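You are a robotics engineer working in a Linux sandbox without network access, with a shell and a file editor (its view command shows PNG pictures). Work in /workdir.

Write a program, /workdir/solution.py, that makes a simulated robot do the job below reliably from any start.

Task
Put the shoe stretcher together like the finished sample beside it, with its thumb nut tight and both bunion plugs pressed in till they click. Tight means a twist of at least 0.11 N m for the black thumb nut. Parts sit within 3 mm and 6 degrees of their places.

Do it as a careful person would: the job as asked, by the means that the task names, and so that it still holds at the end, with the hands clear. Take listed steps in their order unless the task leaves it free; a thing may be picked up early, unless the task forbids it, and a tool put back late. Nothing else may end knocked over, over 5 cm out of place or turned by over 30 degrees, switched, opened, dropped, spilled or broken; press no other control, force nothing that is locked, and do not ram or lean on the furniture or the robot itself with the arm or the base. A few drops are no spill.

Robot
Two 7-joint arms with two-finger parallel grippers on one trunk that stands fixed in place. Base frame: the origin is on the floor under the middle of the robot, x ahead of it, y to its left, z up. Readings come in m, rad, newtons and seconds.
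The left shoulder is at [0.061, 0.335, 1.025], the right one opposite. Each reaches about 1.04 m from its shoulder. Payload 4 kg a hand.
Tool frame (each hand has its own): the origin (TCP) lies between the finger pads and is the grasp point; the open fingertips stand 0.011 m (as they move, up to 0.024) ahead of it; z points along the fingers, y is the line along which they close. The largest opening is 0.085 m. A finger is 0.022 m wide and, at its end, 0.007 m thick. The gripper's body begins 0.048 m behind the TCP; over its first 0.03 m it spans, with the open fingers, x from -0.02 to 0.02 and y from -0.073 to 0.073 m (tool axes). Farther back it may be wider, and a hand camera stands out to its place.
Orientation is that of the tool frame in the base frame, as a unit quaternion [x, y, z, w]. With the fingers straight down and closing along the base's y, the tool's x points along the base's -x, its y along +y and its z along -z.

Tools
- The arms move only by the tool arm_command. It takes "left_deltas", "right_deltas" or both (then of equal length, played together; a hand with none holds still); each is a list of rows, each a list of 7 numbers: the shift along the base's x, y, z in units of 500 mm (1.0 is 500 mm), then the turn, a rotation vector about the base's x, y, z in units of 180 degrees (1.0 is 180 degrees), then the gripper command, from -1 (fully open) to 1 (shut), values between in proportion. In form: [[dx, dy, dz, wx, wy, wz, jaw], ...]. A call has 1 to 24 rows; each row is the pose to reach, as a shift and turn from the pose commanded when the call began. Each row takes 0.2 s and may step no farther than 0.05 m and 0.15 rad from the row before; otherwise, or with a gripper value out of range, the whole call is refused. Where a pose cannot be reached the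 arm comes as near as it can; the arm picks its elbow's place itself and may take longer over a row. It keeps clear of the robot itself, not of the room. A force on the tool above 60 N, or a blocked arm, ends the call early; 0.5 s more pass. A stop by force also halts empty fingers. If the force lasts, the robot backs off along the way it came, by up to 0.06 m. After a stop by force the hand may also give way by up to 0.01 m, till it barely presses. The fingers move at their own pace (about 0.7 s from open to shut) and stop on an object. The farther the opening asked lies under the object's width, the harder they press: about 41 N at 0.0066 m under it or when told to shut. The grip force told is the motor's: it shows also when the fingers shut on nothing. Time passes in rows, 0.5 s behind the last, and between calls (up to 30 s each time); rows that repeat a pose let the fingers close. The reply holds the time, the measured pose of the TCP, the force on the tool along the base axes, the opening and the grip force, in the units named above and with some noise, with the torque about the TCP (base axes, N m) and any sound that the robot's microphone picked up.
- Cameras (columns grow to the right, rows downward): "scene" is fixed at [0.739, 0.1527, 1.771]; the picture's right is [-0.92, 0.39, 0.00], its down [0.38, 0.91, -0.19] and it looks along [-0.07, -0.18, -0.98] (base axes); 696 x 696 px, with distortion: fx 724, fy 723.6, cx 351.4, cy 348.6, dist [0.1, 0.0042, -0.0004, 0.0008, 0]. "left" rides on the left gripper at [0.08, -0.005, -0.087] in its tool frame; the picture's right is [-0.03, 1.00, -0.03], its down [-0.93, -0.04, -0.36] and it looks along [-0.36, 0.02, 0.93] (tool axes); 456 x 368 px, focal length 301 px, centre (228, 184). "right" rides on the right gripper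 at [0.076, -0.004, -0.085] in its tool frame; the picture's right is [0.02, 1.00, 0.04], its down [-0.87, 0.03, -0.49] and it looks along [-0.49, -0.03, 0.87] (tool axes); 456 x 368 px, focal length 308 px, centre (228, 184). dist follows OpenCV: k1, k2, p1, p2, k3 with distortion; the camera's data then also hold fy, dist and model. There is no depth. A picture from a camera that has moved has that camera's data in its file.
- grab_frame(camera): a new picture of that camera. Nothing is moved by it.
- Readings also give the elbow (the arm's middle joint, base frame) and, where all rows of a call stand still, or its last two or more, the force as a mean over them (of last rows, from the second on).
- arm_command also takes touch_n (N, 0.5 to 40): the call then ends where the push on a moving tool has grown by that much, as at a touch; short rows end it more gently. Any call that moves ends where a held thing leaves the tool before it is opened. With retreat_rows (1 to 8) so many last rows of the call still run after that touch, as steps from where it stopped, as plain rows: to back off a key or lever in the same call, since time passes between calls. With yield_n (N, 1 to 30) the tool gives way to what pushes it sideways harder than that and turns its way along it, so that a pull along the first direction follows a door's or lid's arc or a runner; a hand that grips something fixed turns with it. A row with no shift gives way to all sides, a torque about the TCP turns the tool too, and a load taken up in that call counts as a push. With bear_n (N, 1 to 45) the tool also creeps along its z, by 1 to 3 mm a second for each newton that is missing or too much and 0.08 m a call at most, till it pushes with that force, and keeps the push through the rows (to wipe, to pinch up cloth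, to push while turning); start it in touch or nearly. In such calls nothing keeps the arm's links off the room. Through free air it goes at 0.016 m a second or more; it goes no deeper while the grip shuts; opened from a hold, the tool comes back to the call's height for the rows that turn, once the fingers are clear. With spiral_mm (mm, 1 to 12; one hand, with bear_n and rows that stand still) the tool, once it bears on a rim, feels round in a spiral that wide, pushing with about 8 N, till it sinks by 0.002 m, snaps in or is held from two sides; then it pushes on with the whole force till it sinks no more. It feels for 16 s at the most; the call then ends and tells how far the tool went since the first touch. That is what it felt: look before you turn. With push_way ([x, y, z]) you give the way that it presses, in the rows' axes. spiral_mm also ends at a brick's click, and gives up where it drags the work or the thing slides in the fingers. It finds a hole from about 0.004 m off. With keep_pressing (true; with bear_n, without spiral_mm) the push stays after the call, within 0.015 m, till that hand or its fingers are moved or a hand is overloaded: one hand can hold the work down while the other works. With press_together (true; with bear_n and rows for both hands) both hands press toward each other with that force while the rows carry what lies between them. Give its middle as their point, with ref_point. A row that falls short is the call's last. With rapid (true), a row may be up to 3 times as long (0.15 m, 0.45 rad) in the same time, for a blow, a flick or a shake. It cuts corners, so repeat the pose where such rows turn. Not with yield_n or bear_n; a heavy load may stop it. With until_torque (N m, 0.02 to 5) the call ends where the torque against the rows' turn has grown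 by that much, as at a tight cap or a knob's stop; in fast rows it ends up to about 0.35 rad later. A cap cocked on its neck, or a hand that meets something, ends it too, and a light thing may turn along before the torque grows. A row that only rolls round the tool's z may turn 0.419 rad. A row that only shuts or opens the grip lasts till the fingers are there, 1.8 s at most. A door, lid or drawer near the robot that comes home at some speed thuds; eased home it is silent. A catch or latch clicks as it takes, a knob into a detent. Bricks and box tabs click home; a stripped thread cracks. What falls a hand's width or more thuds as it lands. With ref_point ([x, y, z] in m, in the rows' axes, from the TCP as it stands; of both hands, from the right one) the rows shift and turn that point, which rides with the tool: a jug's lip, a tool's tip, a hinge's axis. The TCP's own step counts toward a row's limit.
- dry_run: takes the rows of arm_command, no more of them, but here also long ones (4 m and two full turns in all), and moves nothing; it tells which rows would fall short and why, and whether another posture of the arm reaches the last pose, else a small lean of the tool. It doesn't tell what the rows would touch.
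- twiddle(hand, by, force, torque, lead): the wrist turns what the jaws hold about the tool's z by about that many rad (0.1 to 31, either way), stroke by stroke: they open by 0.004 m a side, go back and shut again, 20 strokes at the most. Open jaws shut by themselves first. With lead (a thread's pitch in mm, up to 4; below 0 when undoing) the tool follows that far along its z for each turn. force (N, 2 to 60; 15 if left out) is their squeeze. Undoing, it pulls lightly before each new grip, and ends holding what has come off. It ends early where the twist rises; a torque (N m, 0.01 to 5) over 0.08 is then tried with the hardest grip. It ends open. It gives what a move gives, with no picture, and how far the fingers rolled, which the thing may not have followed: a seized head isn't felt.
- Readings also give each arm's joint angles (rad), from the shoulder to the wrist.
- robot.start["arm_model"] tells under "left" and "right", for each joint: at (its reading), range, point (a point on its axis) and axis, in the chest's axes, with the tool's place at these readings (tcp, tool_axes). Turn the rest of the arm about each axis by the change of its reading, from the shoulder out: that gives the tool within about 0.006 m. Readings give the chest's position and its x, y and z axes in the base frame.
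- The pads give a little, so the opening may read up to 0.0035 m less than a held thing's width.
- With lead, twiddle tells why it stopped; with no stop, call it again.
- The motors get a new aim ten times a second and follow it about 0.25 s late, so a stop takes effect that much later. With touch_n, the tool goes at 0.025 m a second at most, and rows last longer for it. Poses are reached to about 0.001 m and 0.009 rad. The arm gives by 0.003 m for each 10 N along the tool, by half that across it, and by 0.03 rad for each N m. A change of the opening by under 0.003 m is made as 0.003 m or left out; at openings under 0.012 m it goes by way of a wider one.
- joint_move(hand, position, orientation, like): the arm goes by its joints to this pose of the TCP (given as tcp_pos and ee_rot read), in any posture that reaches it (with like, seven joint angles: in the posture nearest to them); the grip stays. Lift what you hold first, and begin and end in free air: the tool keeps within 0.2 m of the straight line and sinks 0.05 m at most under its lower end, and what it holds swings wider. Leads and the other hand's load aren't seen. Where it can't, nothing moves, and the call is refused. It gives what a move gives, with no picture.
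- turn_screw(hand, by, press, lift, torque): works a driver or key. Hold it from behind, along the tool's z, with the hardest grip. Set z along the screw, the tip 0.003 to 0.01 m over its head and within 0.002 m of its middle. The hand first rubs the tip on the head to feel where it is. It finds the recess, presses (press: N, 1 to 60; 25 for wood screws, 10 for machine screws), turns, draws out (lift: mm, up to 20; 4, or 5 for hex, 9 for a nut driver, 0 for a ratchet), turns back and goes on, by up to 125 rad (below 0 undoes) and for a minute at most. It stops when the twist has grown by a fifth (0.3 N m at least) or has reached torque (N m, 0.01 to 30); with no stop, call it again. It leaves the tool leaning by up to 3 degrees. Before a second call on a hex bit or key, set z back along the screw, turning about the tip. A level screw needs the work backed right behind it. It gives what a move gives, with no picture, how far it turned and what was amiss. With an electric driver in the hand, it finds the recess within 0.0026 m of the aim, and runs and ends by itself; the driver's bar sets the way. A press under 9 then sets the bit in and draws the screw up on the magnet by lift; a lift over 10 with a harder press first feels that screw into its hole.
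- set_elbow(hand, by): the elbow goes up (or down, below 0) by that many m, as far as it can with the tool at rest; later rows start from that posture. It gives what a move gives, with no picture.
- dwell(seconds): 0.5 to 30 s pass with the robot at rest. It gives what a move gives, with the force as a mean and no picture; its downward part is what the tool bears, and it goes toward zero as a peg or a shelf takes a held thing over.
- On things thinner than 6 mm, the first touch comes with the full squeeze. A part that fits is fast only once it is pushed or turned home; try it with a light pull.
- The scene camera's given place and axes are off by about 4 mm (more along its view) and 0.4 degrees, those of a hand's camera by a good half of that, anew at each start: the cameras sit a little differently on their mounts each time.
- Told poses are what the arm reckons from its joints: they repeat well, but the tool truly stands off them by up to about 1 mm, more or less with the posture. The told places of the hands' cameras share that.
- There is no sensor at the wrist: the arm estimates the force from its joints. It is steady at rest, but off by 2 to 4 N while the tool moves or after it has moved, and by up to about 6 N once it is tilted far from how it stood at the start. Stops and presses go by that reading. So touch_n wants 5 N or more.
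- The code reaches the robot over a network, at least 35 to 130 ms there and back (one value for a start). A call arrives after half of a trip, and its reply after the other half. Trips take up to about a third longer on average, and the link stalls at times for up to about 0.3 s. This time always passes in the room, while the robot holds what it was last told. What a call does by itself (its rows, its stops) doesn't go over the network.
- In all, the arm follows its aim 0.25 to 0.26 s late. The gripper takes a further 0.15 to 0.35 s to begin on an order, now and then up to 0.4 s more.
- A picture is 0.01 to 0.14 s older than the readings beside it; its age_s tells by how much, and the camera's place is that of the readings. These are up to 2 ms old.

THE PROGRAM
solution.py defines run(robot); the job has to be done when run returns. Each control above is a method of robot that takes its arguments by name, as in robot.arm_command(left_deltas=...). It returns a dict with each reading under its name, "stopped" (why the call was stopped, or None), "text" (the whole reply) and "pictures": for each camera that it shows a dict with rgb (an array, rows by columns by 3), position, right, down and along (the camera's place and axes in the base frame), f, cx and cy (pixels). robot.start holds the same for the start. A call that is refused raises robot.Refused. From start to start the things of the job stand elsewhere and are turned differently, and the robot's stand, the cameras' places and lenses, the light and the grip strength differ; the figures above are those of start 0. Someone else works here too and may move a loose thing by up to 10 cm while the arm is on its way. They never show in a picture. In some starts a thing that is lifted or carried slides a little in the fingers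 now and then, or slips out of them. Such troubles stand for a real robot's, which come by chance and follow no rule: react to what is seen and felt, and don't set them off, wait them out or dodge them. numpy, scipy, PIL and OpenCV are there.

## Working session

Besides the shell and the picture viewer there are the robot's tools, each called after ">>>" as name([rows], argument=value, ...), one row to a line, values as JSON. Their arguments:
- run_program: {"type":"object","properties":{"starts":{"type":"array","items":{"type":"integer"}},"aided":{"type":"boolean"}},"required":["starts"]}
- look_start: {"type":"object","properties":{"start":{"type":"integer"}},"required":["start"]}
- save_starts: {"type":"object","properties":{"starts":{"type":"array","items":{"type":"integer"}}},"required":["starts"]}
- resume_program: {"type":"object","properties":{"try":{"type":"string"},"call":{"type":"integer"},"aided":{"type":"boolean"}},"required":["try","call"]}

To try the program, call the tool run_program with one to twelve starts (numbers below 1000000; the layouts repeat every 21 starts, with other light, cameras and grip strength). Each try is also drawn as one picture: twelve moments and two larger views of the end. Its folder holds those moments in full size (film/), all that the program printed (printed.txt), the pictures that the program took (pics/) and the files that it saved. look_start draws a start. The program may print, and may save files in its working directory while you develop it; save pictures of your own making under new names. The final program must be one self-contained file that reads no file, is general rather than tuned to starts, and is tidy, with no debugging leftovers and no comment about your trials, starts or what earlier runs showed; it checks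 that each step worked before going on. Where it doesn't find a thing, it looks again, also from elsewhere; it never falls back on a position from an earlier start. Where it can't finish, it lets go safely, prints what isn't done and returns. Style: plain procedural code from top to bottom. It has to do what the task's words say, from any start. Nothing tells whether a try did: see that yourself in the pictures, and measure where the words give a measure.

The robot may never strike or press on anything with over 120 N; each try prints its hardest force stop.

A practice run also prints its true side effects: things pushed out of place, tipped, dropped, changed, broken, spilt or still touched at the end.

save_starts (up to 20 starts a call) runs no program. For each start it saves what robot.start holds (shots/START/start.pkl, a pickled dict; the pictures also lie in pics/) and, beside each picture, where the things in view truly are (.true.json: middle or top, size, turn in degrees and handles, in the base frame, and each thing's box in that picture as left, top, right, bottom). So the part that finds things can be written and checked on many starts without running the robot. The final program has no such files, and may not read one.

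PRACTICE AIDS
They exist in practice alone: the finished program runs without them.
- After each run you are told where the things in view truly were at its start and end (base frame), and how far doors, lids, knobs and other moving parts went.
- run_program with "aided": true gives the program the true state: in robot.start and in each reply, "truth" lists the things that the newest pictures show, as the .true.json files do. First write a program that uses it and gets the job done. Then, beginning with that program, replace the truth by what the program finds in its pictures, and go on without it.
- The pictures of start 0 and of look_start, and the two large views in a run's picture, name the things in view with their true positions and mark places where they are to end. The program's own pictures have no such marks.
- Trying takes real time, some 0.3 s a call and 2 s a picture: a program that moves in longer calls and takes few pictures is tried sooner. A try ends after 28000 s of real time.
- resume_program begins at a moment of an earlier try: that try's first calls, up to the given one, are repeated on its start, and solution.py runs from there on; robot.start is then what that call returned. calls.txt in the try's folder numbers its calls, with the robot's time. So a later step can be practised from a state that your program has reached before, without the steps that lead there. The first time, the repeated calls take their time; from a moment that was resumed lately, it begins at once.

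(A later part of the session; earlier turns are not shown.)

View /workdir/v/a.png

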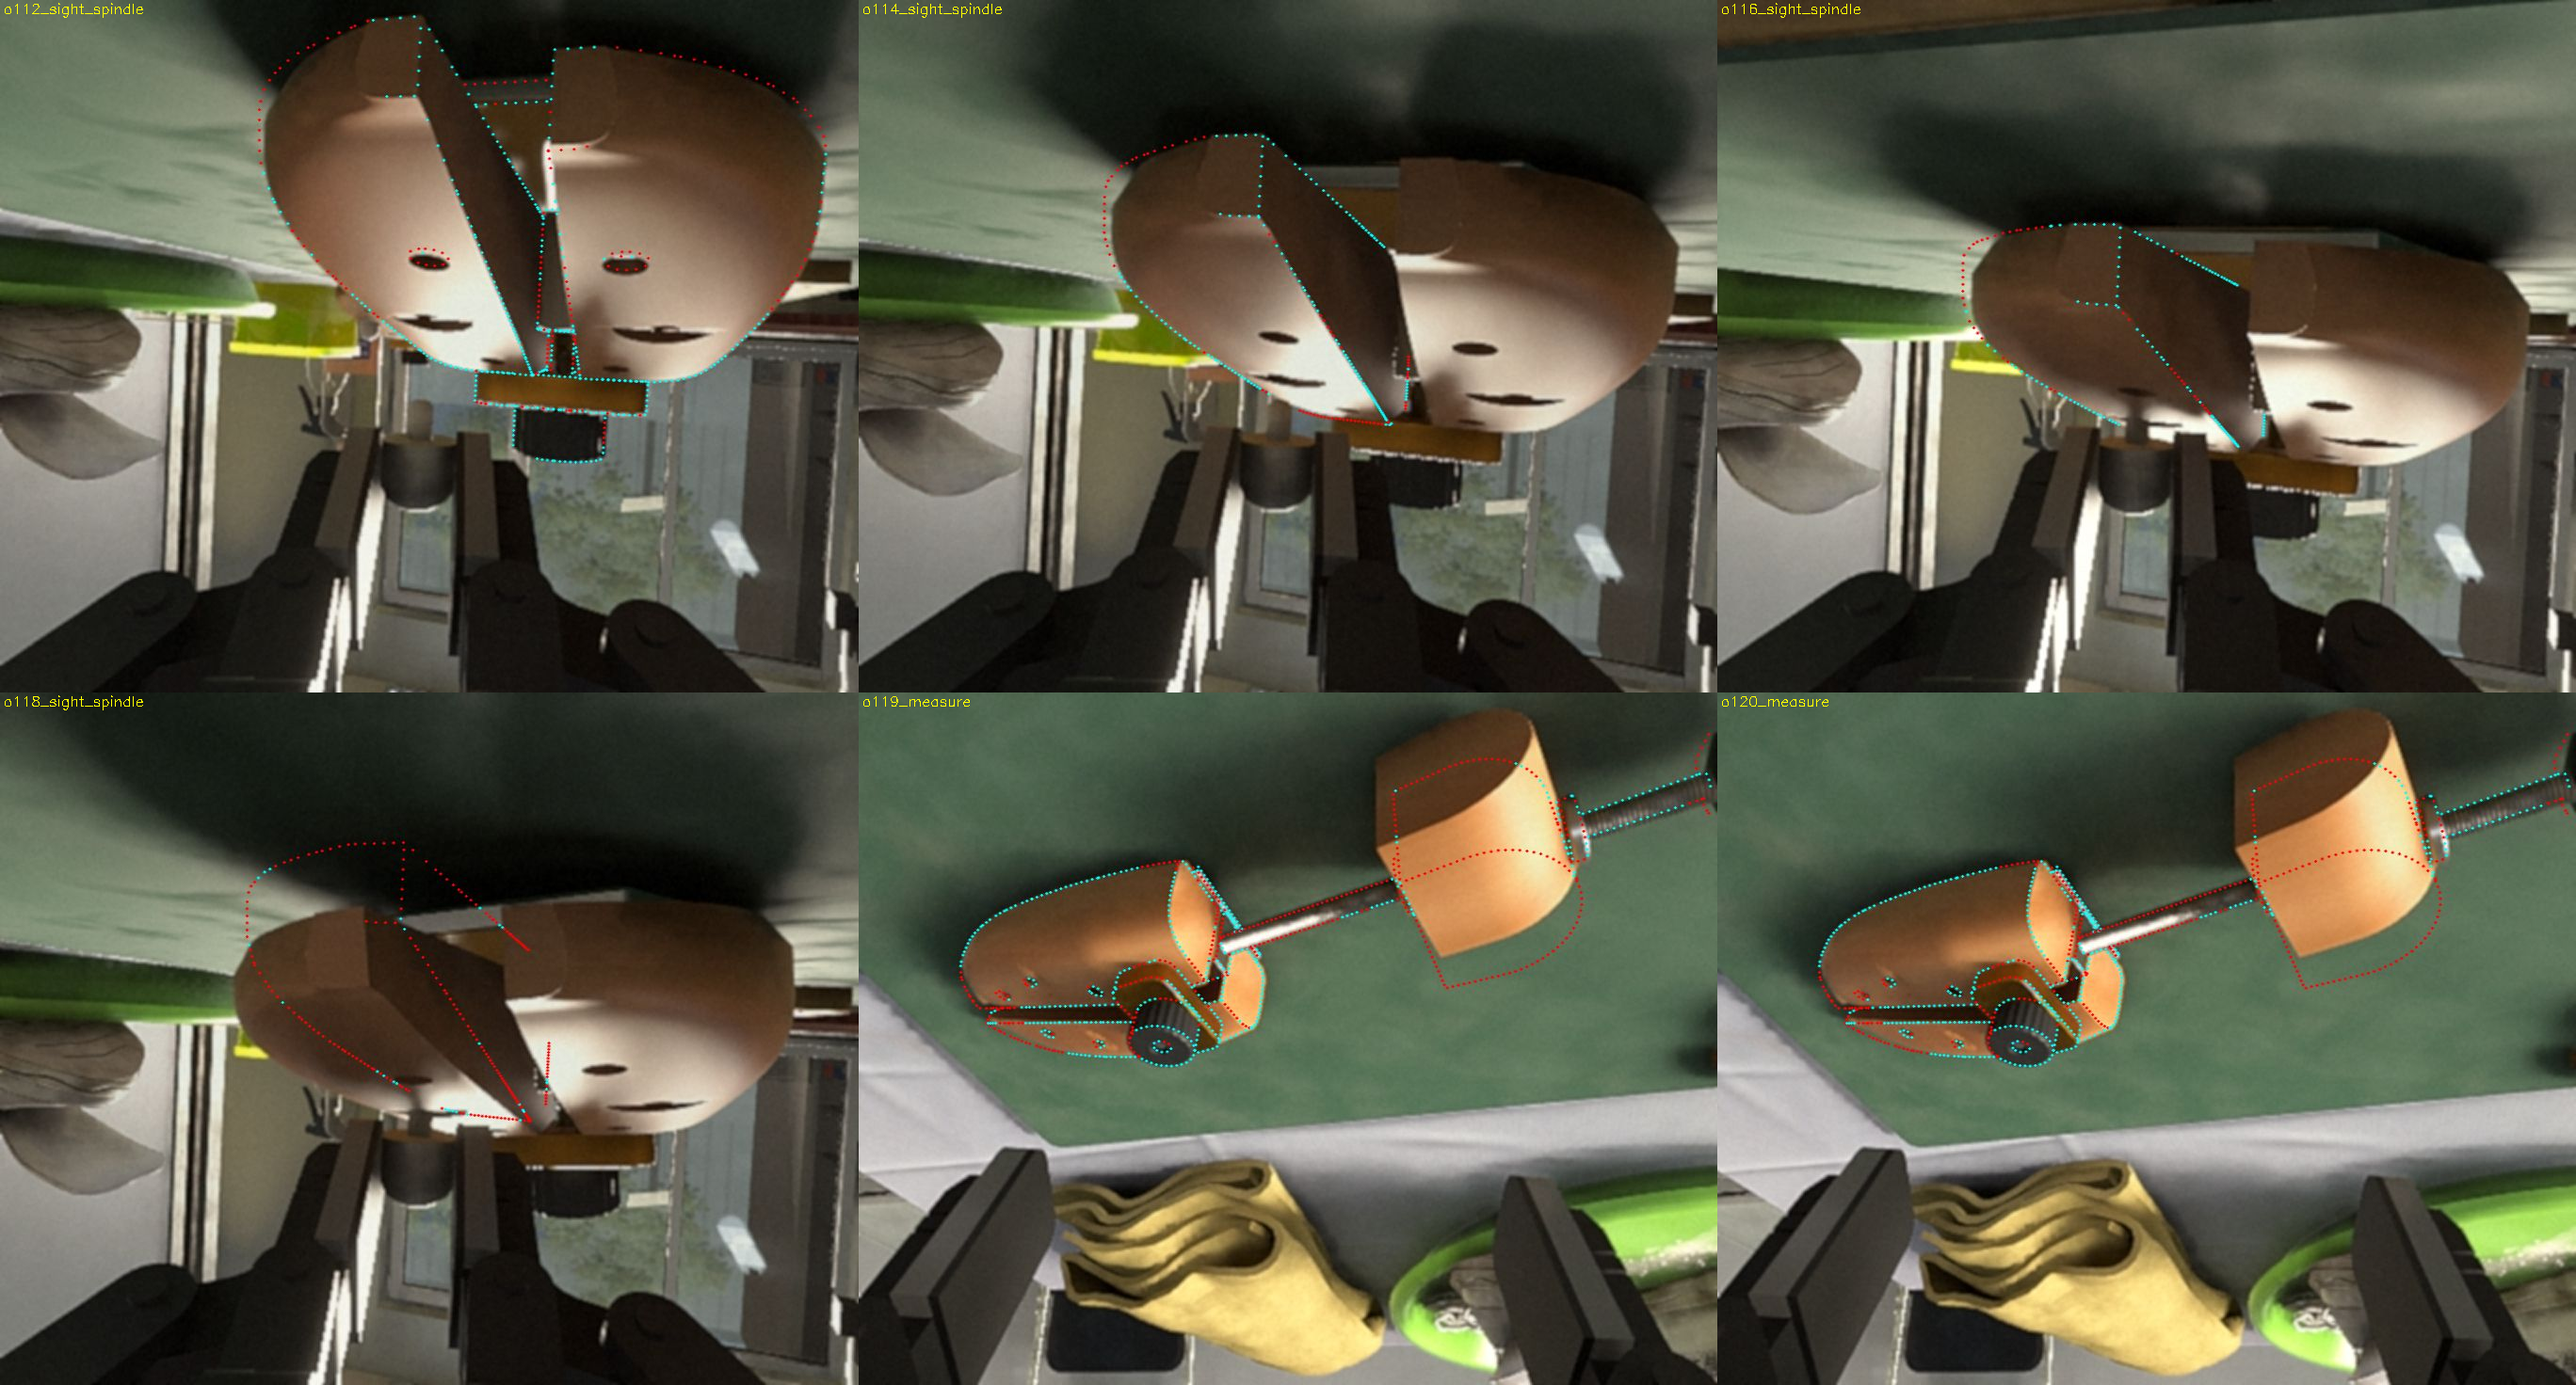

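```bash
cd /workdir && cat src/50_plan.py
```

```text
# ---------------------------------------------------------------- keeping clear of things

RELIEF_CORNER, RELIEF_CELLS = np.array([0.3, -0.75]), (1500, 800)     # a cell is a millimetre wide
BERTH = 8 * MM


def make_relief(without=()):
    """Two maps of the heights on the table: a close one for the fingers, one with a berth for all else."""
    unknown = 0 if SAMPLE in PLACE else 0.08
    heights = np.full(RELIEF_CELLS, ground(np.zeros(3)) + unknown, np.float32)
    # Other things may stand behind the board, and at those ends of the table that have not been seen bare.
    beyond = [solid(prism(np.add(rounded(700, 100, 1), (0, 360)), 0, 100), 1)]
    beyond += [solid(prism(np.add(rounded(100, 150, 1), (560 * end, 150)), 0, 200), 1) for end in {1, -1} - STATE['bare ends']]
    for piece in shapes_of(set(PLACE) - set(without)) + moved(beyond, PLACE[BOARD]):
        if 'planes' in piece:
            cells = (piece['v'][:, :2] - RELIEF_CORNER) / MM
            low, high = np.maximum(cells.min(0).astype(int), 0), np.maximum(cells.max(0).astype(int) + 2, 0)
            window = heights[low[1]:high[1], low[0]:high[0]]
            if window.size:
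                under = np.zeros(window.shape, np.float32)
                paint(under, cells - low)
                rows, columns = np.nonzero(under)
                roof = piece['planes'][piece['planes'][:, 2] > 0.3]
                tops = -(((np.c_[columns, rows] + low) * MM + RELIEF_CORNER) @ roof[:, :2].T + roof[:, 3]) / roof[:, 2]
                window[rows, columns] = np.maximum(window[rows, columns], tops.min(1))
    return np.array([cv2.dilate(heights, np.ones((3, 3))), cv2.dilate(heights, np.ones((15, 15))) + BERTH])


def heights_under(relief, layer, points):
    cells = np.clip((points[..., 1::-1] - RELIEF_CORNER[::-1]) / MM + 0.5, 0, np.subtract(RELIEF_CELLS, 1)).astype(int)
    return relief[layer, cells[..., 0], cells[..., 1]]


def fill(boxes, gap):
    """Points that fill boxes, which are given in mm by their ranges in x, y and z."""
    return MM * np.array([point for box in boxes for point in itertools.product(
        *(np.linspace(low, high, int(abs(high - low) / gap) + 2) for low, high in box))])


@functools.lru_cache(None)
def hand_points(width, opening):
    """Points of a hand that shuts from an opening onto a width (mm), and the map that each one goes by."""
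    tip, half = tip_lead(width * MM) / MM, opening / 2
    pad = [((-x, x), (width / 2, half + 6.6), (tip - back, tip - front))
           for x, back, front in ((11, 37, 4.5), (9.5, 2, 1.4), (6.3, 1, 0))]
    finger = fill(pad + [((-7.5, 7.5), (half + 10, half + 13.5), (tip - 44, tip - 6))], 4)
    wide = half / 4 + 65
    body = fill([((-14, 14), (-half - 30, half + 30), (tip - 60, tip - 48)), ((-20, 20), (-wide, wide), (-85, -60)),
                 ((-38, 38), (-38, 38), (-340, -90)), ((-57, 100), (-28, 28), (-120, -83)),
                 ((-40, 75), (-55, 55), (-160, -138))], 15)
    return np.vstack([finger, finger * [1, -1, 1], body]), np.repeat([0, 1], [2 * len(finger), len(body)])


def bulk(name):
    """Points all over a thing."""
    v = corners(name)
    points, hull = fill([zip(v.min(0) / MM, v.max(0) / MM)], 10), ConvexHull(v).equations
    return np.vstack([v, points[np.max(points @ hull[:, :3].T + hull[:, 3], 1) < MM]])


def safe_levels(hand, poses, relief, opening=0.0):
    """For each pose, the height from which the hand, also opened that far, and its load are well clear of everything."""
    width = float(reading(hand, 'gripper_width'))
    points = hand_points(round(width / MM), round(max(width, opening) / MM))[0]
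    if hand in HELD:
        points = np.vstack([points, put(HELD[hand][1], bulk(HELD[hand][0]))])
    return np.array([T[2, 3] + 6 * MM + np.max(heights_under(relief, 1, put(T, points)) - put(T, points)[:, 2]) for T in poses])


def travel(hand, goal):
    """Goes to the goal, or as near over it as is safe. A load is carried low; an empty hand passes over everything."""
    now, relief = tool(hand), make_relief()
    goal = shift(z=max(safe_levels(hand, [goal], relief)[0] - goal[2, 3], 0)) @ goal
    path = [now] + line_to(hand, goal, 0.02 if hand in HELD else 0.035, 4)
    levels = maximum_filter1d(safe_levels(hand, path, relief), 13)[::4]
    if (hand not in HELD or SPINDLE not in PLACE) and norm((goal - now)[:2, 3]) > 0.1:
        levels = np.maximum(levels, PLACE[BOARD][2, 3] + 0.11)
    rows = np.arange(len(levels))
    levels = np.max(levels - 0.012 * np.abs(rows - rows[:, None]), 1)
    path = [shift(z=max(level - T[2, 3], 0)) @ T for T, level in zip(path[::4], levels)]
    if apart(path[0], now) > 2 * MM:
        move(hand, path[0], 0.02)
    follow(hand, path[1:])
    if apart(path[-1], goal) > 2 * MM:
        move(hand, goal, 0.012)


# ---------------------------------------------------------------- choosing grasps

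def pinch(point, yaw, pitch, width, cost, roll=0.0):
    """A grasp from above whose pads reach down to that point (mm)."""
    T = shift(*np.multiply(point, STATE['size'] * MM)) @ shift(z=(4.9 + width / 2 * abs(roll)) * MM) @ turn(z=yaw) @ DOWN
    width *= STATE['size'] * MM
    T = T @ turn(y=pitch) @ turn(x=roll) @ shift(6 * MM * np.sign(pitch), 0, 4.9 * MM - tip_lead(width))
    return dict(T=T, width=width + abs(roll) * 0.012, cost=cost + abs(pitch) + 8 * abs(roll), square=roll == 0)


def plug_grasps():
    """Grasps of a plug's head from all round."""
    size = STATE['size'] * MM
    # The tool's pitch from the dome, and how far the head's middle is from the pad's middle line and from its tip (mm).
    holds = [(0, 0, 3.5), (0.4, 3, 3), (2.35, 0, 3.5), (-2.35, 0, 3.5), (2.35, -4, 6), (2.35, 4, 6), (-2.35, -4, 6), (-2.35, 4, 6)]
    for lean, offset, side in itertools.product((0.42, 0.34, 0.26, 0, -0.35), (6, 4, 2, 0, -6), (1, -1)):
        depth = 4.87 + (7.75 * size / MM - 5.8 - 6.1 * abs(np.sin(lean)) - offset * np.sin(lean)) / np.cos(lean)
        holds += [(side * (PI / 2 - lean), side * offset, depth)] * int(depth > 2.9)
    grasps = []
    for pitch, offset, depth in holds:
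        T = shift(z=4.5 * size) @ DOWN @ turn(y=pitch) @ shift(offset * MM, 0, depth * MM - tip_lead(15 * size))
        grasps.append(dict(T=T, width=15.5 * size, cost=1 - 0.15 * depth, square=True))
    return grasps


def turning_grasps(centre, widths, yaws):
    """Slanting grasps from four sides, with which a block can be turned from one face onto another."""
    grasps = [(k, pinch((0, 0, -7), yaw, 0.8, widths[k % 2], 1)) for k, yaw in itertools.product(range(4), yaws)]
    return [dict(grasp, T=shift(*np.multiply(centre, STATE['size'] * MM)) @ turn(x=k * PI / 2) @ grasp['T']) for k, grasp in grasps]


def edge_grasps(width):
    """Slanting grasps with which a flat part that stands on its edge can be laid flat."""
    return [pinch((5 * pitch, 0, 1.5), 0, pitch, width, 1.5) for pitch in (0.8, -0.8)]


def rod_grasps():
    """Grasps of the spindle's round rod that keep the hand off the rest of the work."""
    grasps, points = [], hand_points(12, 20)[0]
    for x, roll, yaw, pitch in itertools.product((-48, -70, -124, -171), (0, 0.3, -0.3, 0.6, -0.6), (0, PI), (0, 0.4, -0.4)):
        grasp = pinch((0, 0, -9.5), yaw, pitch, 7, 2 * abs(roll) + abs(x + 60) / 100)
        grasp['T'] = shift(*np.multiply((x, 0, KNOB[2]), STATE['size'] * MM)) @ turn(x=roll) @ grasp['T']
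        low = np.insert(put(grasp['T'], points[points[:, 2] > -0.09]), 3, 1, 1)
        if all((low @ piece['planes'].T).max(1).min() > MM for piece in SHAPE[SPINDLE] if 'planes' in piece):
            grasps.append(grasp)
    return grasps


def rough_grasps(name):
    """Grasps from above that take a thing just as it lies."""
    grasps, T = [], PLACE[name]
    holds = [(0, 0), (6, 0), (-6, 0), (0, 0.6), (0, -0.6), (0, -1)]
    for yaw, (offset, pitch) in itertools.product(heading(T) + np.arange(24) * PI / 12, holds):
        frame = inv(T) @ shift(*middle(name, T)) @ turn(z=yaw) @ DOWN @ turn(y=pitch)
        across = put(inv(frame), corners(name))[:, 1]
        width = np.ptp(across)
        if width < (0.05 if name in TOES else 0.066):
            grasps.append(dict(T=frame @ shift(offset * MM, across.min() + width / 2, (6 - 3 * abs(pitch)) * MM - tip_lead(width)),
                               width=width, cost=abs(offset) / 6 + 3 * abs(pitch) + 100 * width, square=False))
    return grasps


def grasps_of(name):
    """Ways to take a thing: the tool's pose in its frame, its width there, a cost, and whether the hold is square."""
    halves, pitches, each = (0, PI), (0, 0.3, -0.3, 0.55, -0.55), itertools.product
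    if name in TOES:
        return [pinch((x, 10 * TOES[name][0], z), yaw, pitch, 37, abs(x + 8) / 25 + z / 40, roll)
                for (x, z), yaw, pitch, roll in each(((-8, 6), (-8, 15), (-28, 8), (10, 5), (6, 11)), halves, pitches,
                                                     (0, 0.25, -0.25, 0.45, -0.45)) if z + 37 * abs(roll) < toe_top(x) - 7
                ] + turning_grasps((-46, 6 * TOES[name][0], 18), (34.5, 40), (0,))
    if name == HEEL:
        return [pinch(point, yaw + across, pitch, width, cost + 4 * pitch ** 2) for (point, across, width, cost), yaw, pitch in
                each((((8, 0, 25), 0, 51.5, 0), ((0, 0, 33), PI / 2, 47.6, 0.6)), halves, pitches)
                ] + turning_grasps((4, 0, 28), (51.5, 49.6), halves)
    if name == BRIDGE:
        return [pinch((0, 0, 1.5), yaw + across, pitch, width, cost) for (across, width, cost), yaw, pitch in
                each(((PI / 2, 24.4, 0), (0, 44, 0.3)), halves, pitches + (0.8, -0.8))] + edge_grasps(44)
    if name == NUT:
        return [pinch((0, 0, z), 0, pitch, 24.7, z / 5) for z, pitch in each((2, 5), pitches + (0.8, -0.8))] + edge_grasps(24.7)
    return rod_grasps() if name == SPINDLE else plug_grasps()


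def grasp_costs(hand, poses, grasps, relief=None, spare=4 * MM):
    """What each grasp (columns) costs with the thing at each pose (rows); endless where the hand cannot go.

    With a relief, the hand must be clear of it with that much opening to spare.
    """
    tools = np.reshape(poses, (-1, 1, 4, 4)) @ np.reshape([grasp['T'] for grasp in grasps], (-1, 4, 4))
    costs = strain(hand, tools) + [grasp['cost'] for grasp in grasps] + np.where(tools[..., 2, 2] > -0.2, np.inf, 0)
    if relief is not None:
        for row, column in np.argwhere(np.isfinite(costs)):
            width = grasps[column]['width']
            points, layers = hand_points(round(width / MM), round((width + spare) / MM))
            points = put(tools[row, column], points)
            if np.any(points[:, 2] < heights_under(relief, layers, points) + 0.3 * MM):
                costs[row, column] = np.inf
    return costs


def symmetries(name):
    count = 24 if name in PLUGS + (NUT,) else 2 if name == BRIDGE else 1
    return np.array([turn(z=a) for a in np.arange(count) * 2 * PI / count])


def upside_down(name):
    """The turn that puts a flat part's other face on top."""
    return shift(z=corners(name)[:, 2].max()) @ turn(x=PI)


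def setbacks(poses, grasps):
    """How often the fingers have come down in vain about where they would for each grasp (columns) and pose (rows)."""
    tools = poses[:, None] @ np.reshape([grasp['T'] for grasp in grasps], (-1, 4, 4))
    return sum((norm((tools - T) @ [0, 0, 0.02, 1], axis=-1) < 5 * MM) & (np.abs(tools[..., 1] @ T[:, 1]) > 0.95)
               for T in STATE['failed grasps'])


def ways_to_take(hand, name, grasps):
    """Those of the grasps that are open to the hand where the thing lies, each with its pose and the opening to come with."""
    T, relief = PLACE[name], make_relief([name])
    hover = put(T, SHAPE[name][0]['v'])[:, 2].min() - heights_under(relief, 0, middle(name, T))
    relief += hover if abs(hover) < 4 * MM else 0
    poses, ways = T @ symmetries(name), {}
    if name in (BRIDGE, NUT) and tilt(T) > 1:
        poses = np.vstack([poses, poses @ upside_down(name)])
    roomy, failed = np.array([cv2.dilate(relief[0], np.ones((7, 7))), relief[1]]), setbacks(poses, grasps)
    # The opening to spare, its cost, and after how many setbacks it is given up.
    openings = (7 * MM, 1.2, 3), (12 * MM, 0.4, 2), (18 * MM, 0, 1)
    for (spare, extra, patience), (heights, risk) in itertools.product(openings, ((roomy, 0), (relief, 1))):
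        costs = grasp_costs(hand, poses, grasps, heights, spare + 2 * MM) + extra + risk
        costs += np.where(failed < patience, 2 * failed, np.inf)
        for k, cost in enumerate(costs.min(0)):
            if cost < ways.get(k, {'cost': np.inf})['cost']:
                ways[k] = dict(grasps[k], pose=poses[costs[:, k].argmin()], opening=grasps[k]['width'] + spare, cost=cost)
    return list(ways.values())


def seats(name):
    """The poses on the spindle in which a part may be let go."""
    return shift(z=LET_GO[name] * MM) @ seat(name) @ symmetries(name)


def best_carry(ways, poses, relief, spare=4 * MM):
    """The cheapest (hand, grasp, pose) that brings a thing to one of the poses, or None."""
    best, least = None, np.inf
    for hand, grasps in ways.items():
        costs = grasp_costs(hand, poses, grasps, relief, spare)
        if costs.min(initial=np.inf) < least:
            row, column = np.unravel_index(costs.argmin(), costs.shape)
            best, least = (hand, grasps[column], poses[row]), costs.min()
    return best


def least_costs(ways, poses):
    """For each pose of a thing, the cost of the cheapest of these grasps, by the arms' reach alone."""
    return np.min([grasp_costs(hand, poses, grasps).min(1, initial=np.inf) for hand, grasps in ways.items()], 0)


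def square(grasps):
    return [grasp for grasp in grasps if grasp['square']]


def ways_to_seat(hand, name):
    """The grasps with which the hand could put the part on the spindle."""
    grasps = square(grasps_of(name))
    costs = grasp_costs(hand, PLACE[SPINDLE] @ seats(name), grasps, make_relief([name])).min(0)
    return [dict(grasp, cost=cost) for grasp, cost in zip(grasps, costs) if np.isfinite(cost)]


def footprint(points, margin):
    """Points that cover the ground under these, and a margin round it."""
    hull = ConvexHull(points[:, :2]).equations
    cover = grid(0.3, 0.3, 6 * MM).reshape(-1, 3)
    return cover[np.max(cover[:, :2] @ hull[:, :2].T + hull[:, 2], 1) < margin]


def on_board(points, border):
    return np.all(np.abs(put(inv(PLACE[BOARD]), points))[:, :2] < corners(BOARD).max(0)[:2] - border)


def is_free(points, relief):
    return heights_under(relief, 1, points).max() < PLACE[BOARD][2, 3] + BERTH + 2 * MM


def gap(points, others):
    """How far two sets of points lie apart, as seen from above."""
    return norm(np.reshape(points, (-1, 1, 3))[..., :2] - np.reshape(others, (-1, 3))[:, :2], axis=2).min(initial=np.inf)


def taken_up_by(name):
    return put(PLACE[name], bulk(name))


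def loose_parts():
    return [part for part in SEAT if part in PLACE and not over_seat(part)]


def usual_face(name):
    return turn(y=PI / 2 if name in PLUGS else 0)


def off_the_ground(ways, poses):
    """Those of the grasps that keep the hand above z = 0 with the thing at one of the poses."""
    def lowest(grasp):
        points = hand_points(round(grasp['width'] / MM), round(grasp['width'] / MM) + 4)[0]
        return max(put(T @ grasp['T'], points)[:, 2].min() for T in poses)
    return {hand: [grasp for grasp in grasps if lowest(grasp) > 0.3 * MM] for hand, grasps in ways.items()}


def useful(name, ways):
    """Those of the grasps that can take the part as it usually lies."""
    return off_the_ground(ways, resting(name, usual_face(name)) @ symmetries(name)[::12])


def plan_stopover(name, face, near, ways, onward=None, room=()):
    """(hand, grasp, pose) that lays a part, turned so, on a free spot of the board where an onward grasp can take it.

    The spot is well clear of the points in room.
    """
    lying = resting(name, face)
    relief, under = make_relief([name]), footprint(put(lying, corners(name)), 10 * MM)
    spots = np.array([PLACE[BOARD] @ shift(*point) for point in grid(0.33, 0.13, 0.025).reshape(-1, 3)])
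    spots = spots[[gap(T[:3, 3], room) > 0.04 + norm(under, axis=1).max() for T in spots]]
    spots = (spots[:, None] @ [turn(z=a) for a in np.arange(12) * PI / 6]).reshape(-1, 4, 4)
    border, rolls = 0.025 if name in PLUGS else 0, symmetries(name)[::12]
    poses = [T @ lying @ roll for T in spots if on_board(put(T, under), border) and is_free(put(T, under), relief) for roll in rolls]
    costs = least_costs(off_the_ground(ways, shift(z=2 * MM) @ lying @ rolls), poses) + [4 * apart(T, near) for T in poses]
    if onward:
        costs += least_costs(off_the_ground(onward, lying @ rolls), poses).reshape(-1, len(rolls)).min(1).repeat(len(rolls))
    for k in np.argsort(costs)[:min(np.isfinite(costs).sum(), 600)]:
        carry = best_carry(ways, [shift(z=2 * MM) @ poses[k]], relief)
        if carry and (not onward or best_carry(onward, poses[k] @ rolls, relief, 24 * MM)):
            return carry[:2] + (poses[k],)
    return None


def plan_carry(name):
    """The next carry (hand, grasp, pose) that brings a loose part nearer to its seat, or None, and whether it ends there."""
    now, onward = PLACE[name], {hand: ways_to_seat(hand, name) for hand in SIDE}
    ways = {hand: ways_to_take(hand, name, grasps_of(name)) for hand in SIDE}
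    direct = best_carry({hand: square(ways[hand]) for hand in SIDE}, PLACE[SPINDLE] @ seats(name), make_relief([name]))
    if direct:
        return direct, True
    usual, any_way = usual_face(name), dict.fromkeys(SIDE, square(grasps_of(name)))
    carry = plan_stopover(name, usual, now, ways, onward)
    if abs(tilt(now) - tilt(usual)) > 0.3:
        carry = carry or plan_stopover(name, usual, now, ways, any_way)
        if name in BLOCKS:
            carry = carry or plan_stopover(name, turn(y=PI / 2 if name == HEEL else -PI / 2), now, ways, useful(name, any_way))
    if not carry:
        ways = {hand: ways_to_take(hand, name, rough_grasps(name)) for hand in SIDE}
        for further in (onward, useful(name, any_way), any_way):
            carry = carry or plan_stopover(name, now, now, ways, further)
    return carry, False


def plan_clearing(name, room):
    """(hand, grasp, pose) that takes a loose part away from those points, or None."""
    now, onward = PLACE[name], dict.fromkeys(SIDE, square(grasps_of(name)))
    ways = {hand: ways_to_take(hand, name, grasps_of(name) + rough_grasps(name)) for hand in SIDE}
    return plan_stopover(name, usual_face(name), now, ways, onward, room) or plan_stopover(name, now, now, ways, onward, room)


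def upright_grasps(point, width, lean=0.0):
    """Poses of a hand that stands straight over a point of the spindle, or leans that far, with its fingertips there."""
    return [pinch(np.subtract(point, 6 * np.sign(pitch) * (turn(z=yaw) @ DOWN)[:3, 0]), yaw, pitch, width, 2 * abs(np.sign(pitch)))
            for yaw, pitch in itertools.product(np.arange(12) * PI / 6, {0, lean, -lean})]


def knob_grasps():
    """Poses of a hand that stands round the knob and leans away from the nut."""
    width = 38.2 * STATE['size'] * MM
    knob = shift(*np.multiply(KNOB, STATE['size'] * MM))
    return [dict(T=knob @ turn(x=roll) @ turn(y=-lean) @ turn(z=yaw) @ DOWN @ shift(z=8 * MM - tip_lead(width)),
                 width=width, cost=4 * abs(roll) + 2 * abs(lean - 0.5))
            for roll, lean, yaw in itertools.product((0, 0.2, -0.2), (0.3, 0.5, 0.7), (0, PI))]


def nut_and_knob_hands():
    return ('right', 'left') if PLACE[SPINDLE][1, 0] < 0 else ('left', 'right')


def plan_cage():
    """(hand, grasp, pose) with which the knob is held while the nut is turned."""
    return best_carry({nut_and_knob_hands()[1]: knob_grasps()}, [PLACE[SPINDLE]], make_relief([SPINDLE]), 0.014)


def reach_costs(name, poses, relief):
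    """For each pose of the spindle, how hard it is to reach that part's seat; endless where the seat is not over bare board."""
    level = [grasp for grasp in square(grasps_of(name)) if grasp['T'][2, 2] < -0.8]
    if name in PLUGS:
        costs = least_costs(dict.fromkeys(SIDE, upright_grasps(SEAT[name] + 30 * UP, 0)), poses)
    elif name == NUT:
        hand, helper = nut_and_knob_hands()
        costs = least_costs({hand: upright_grasps(SEAT[NUT] + 15 * UP, 25)}, poses) + least_costs({helper: knob_grasps()}, poses)
    else:
        costs = least_costs(dict.fromkeys(SIDE, level), poses @ seat(name))
    under = footprint(corners(name), 4 * MM)
    bare = [on_board(home[None, :3, 3], 6 * MM) and heights_under(relief, 0, put(home, under)).max() < home[2, 3] + 3 * MM
            for home in poses @ seat(name)]
    return np.where(bare, costs, np.inf)


def workable(name):
    """Whether that part can be put on, pressed home or tightened with the spindle where it lies."""
    if not np.isfinite(reach_costs(name, PLACE[SPINDLE][None], make_relief([name, SPINDLE]))[0]) or name == NUT and not plan_cage():
        return False
    return name in STATE['built'] or any(useful(name, {hand: ways_to_seat(hand, name) for hand in SIDE}).values())


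def places_for_spindle(name, ways, relief, final):
    """Ways to shift the spindle and swing it about its knob, each as a row of poses, the most promising for that part first."""
    pivot, steps = shift(KNOB[0] * STATE['size'] * MM), np.arange(-11, 12)
    offsets = 2.2 * MM * steps * np.abs(steps)
    moves = np.array(list(itertools.product(offsets[3:-3], offsets, (0, 0.1, -0.1, 0.2, -0.2, 0.33, -0.33, 0.5, -0.5))))
    poses = np.array([shift(x, y) @ PLACE[SPINDLE] @ pivot @ turn(z=a) @ inv(pivot) for x, y, a in moves])
    costs = least_costs(ways, poses) + norm(moves * [4, 4, 1], axis=1)
    costs += reach_costs(name, poses, relief) if final else 8 * np.abs((poses + poses @ pivot)[:, 1, 3])
    costs += np.where(norm(poses[:, :3, 3] - PLACE[SPINDLE][:3, 3], axis=1) < 0.015, np.inf, 0)
    costs += sum(np.minimum(reach_costs(part, poses, relief), 3) for part in SEAT if part not in STATE['built'])
    finished, outline = footprint(corners(SAMPLE), 7 * MM)[::3], ConvexHull(corners(SAMPLE)[:, :2]).equations
    costs += [8 * np.mean(np.abs(heights_under(relief, 1, put(T, finished)) - BERTH - PLACE[BOARD][2, 3]) > 3 * MM) for T in poses]
    for part in loose_parts():
        points = inv(poses) @ PLACE[part] @ np.insert(corners(part)[::5], 3, 1, 1).T
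        gaps = (outline @ points[:, [0, 1, 3]]).max(1).min(1)
        costs += 6 * np.exp(-gaps / 0.02) if part == name else 1.5 * np.exp(-np.maximum(gaps, 0) / 0.02)
    now = PLACE[SPINDLE] @ pivot
    for k in np.argsort(costs)[:np.isfinite(costs).sum()]:
        if on_board((poses[k] @ pivot)[None, :3, 3], 5 * MM) or not moves[k, :2].any():
            yield costs[k], [shift(x, y) @ now @ turn(z=a) @ inv(pivot) for x, y, a in np.linspace(0, 1, 21)[:, None] * moves[k]]


def plan_slide(name, final=True):
    """(hand, grasp, poses) that get the spindle to where that part, and if possible all the rest, can be worked on.

    It is slid through these poses. Only a bare spindle that is hemmed in is lifted; then there is a single pose.
    A move that is not final only gets it more room, nearer to the middle between the arms.
    """
    now, relief = PLACE[SPINDLE], make_relief([SPINDLE])
    ways = {hand: ways_to_take(hand, SPINDLE, grasps_of(SPINDLE)) for hand in SIDE}
    body = np.vstack([np.linspace(a, b, int(norm(b - a) / (5 * MM)) + 1, endpoint=False)
                      for piece in SHAPE[SPINDLE] for a, b in zip(piece['a'], piece['b'])])
    lift, worth_sliding = None, np.inf
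    for cost, stages in places_for_spindle(name, ways, relief, final):
        if cost > worth_sliding:
            break
        overlap = [np.max(heights_under(relief, 0, put(T, body)) - put(T, body)[:, 2]) for T in stages]
        plan = None
        if max(overlap) < max(overlap[0], 3 * MM) + MM:
            for hand, grasps in ways.items():
                worst = grasp_costs(hand, stages[::2], grasps, relief).max(0)
                plan = (hand, grasps[worst.argmin()], stages) if np.isfinite(worst).any() else plan
        carry = not (plan or lift or STATE['built']) and overlap[-1] < 3 * MM and best_carry(ways, stages[-1:], relief)
        PLACE[SPINDLE] = stages[-1]
        works = (plan or carry) and (not final or workable(name))
        PLACE[SPINDLE] = now
        if works and plan:
            return plan
        if works:
            lift, worth_sliding = carry[:2] + (stages[-1:],), cost + 3
    return lift


def room_for_slide(name):
    """The points that the spindle would pass over on such a move, if no loose part were in its way."""
    loose = {part: PLACE.pop(part) for part in loose_parts()}
    plan = plan_slide(name) or plan_slide(name, final=False)
    PLACE.update(loose)
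    return [put(T, corners(SAMPLE)[::10]) for T in plan[2][::2]] if plan else []
```

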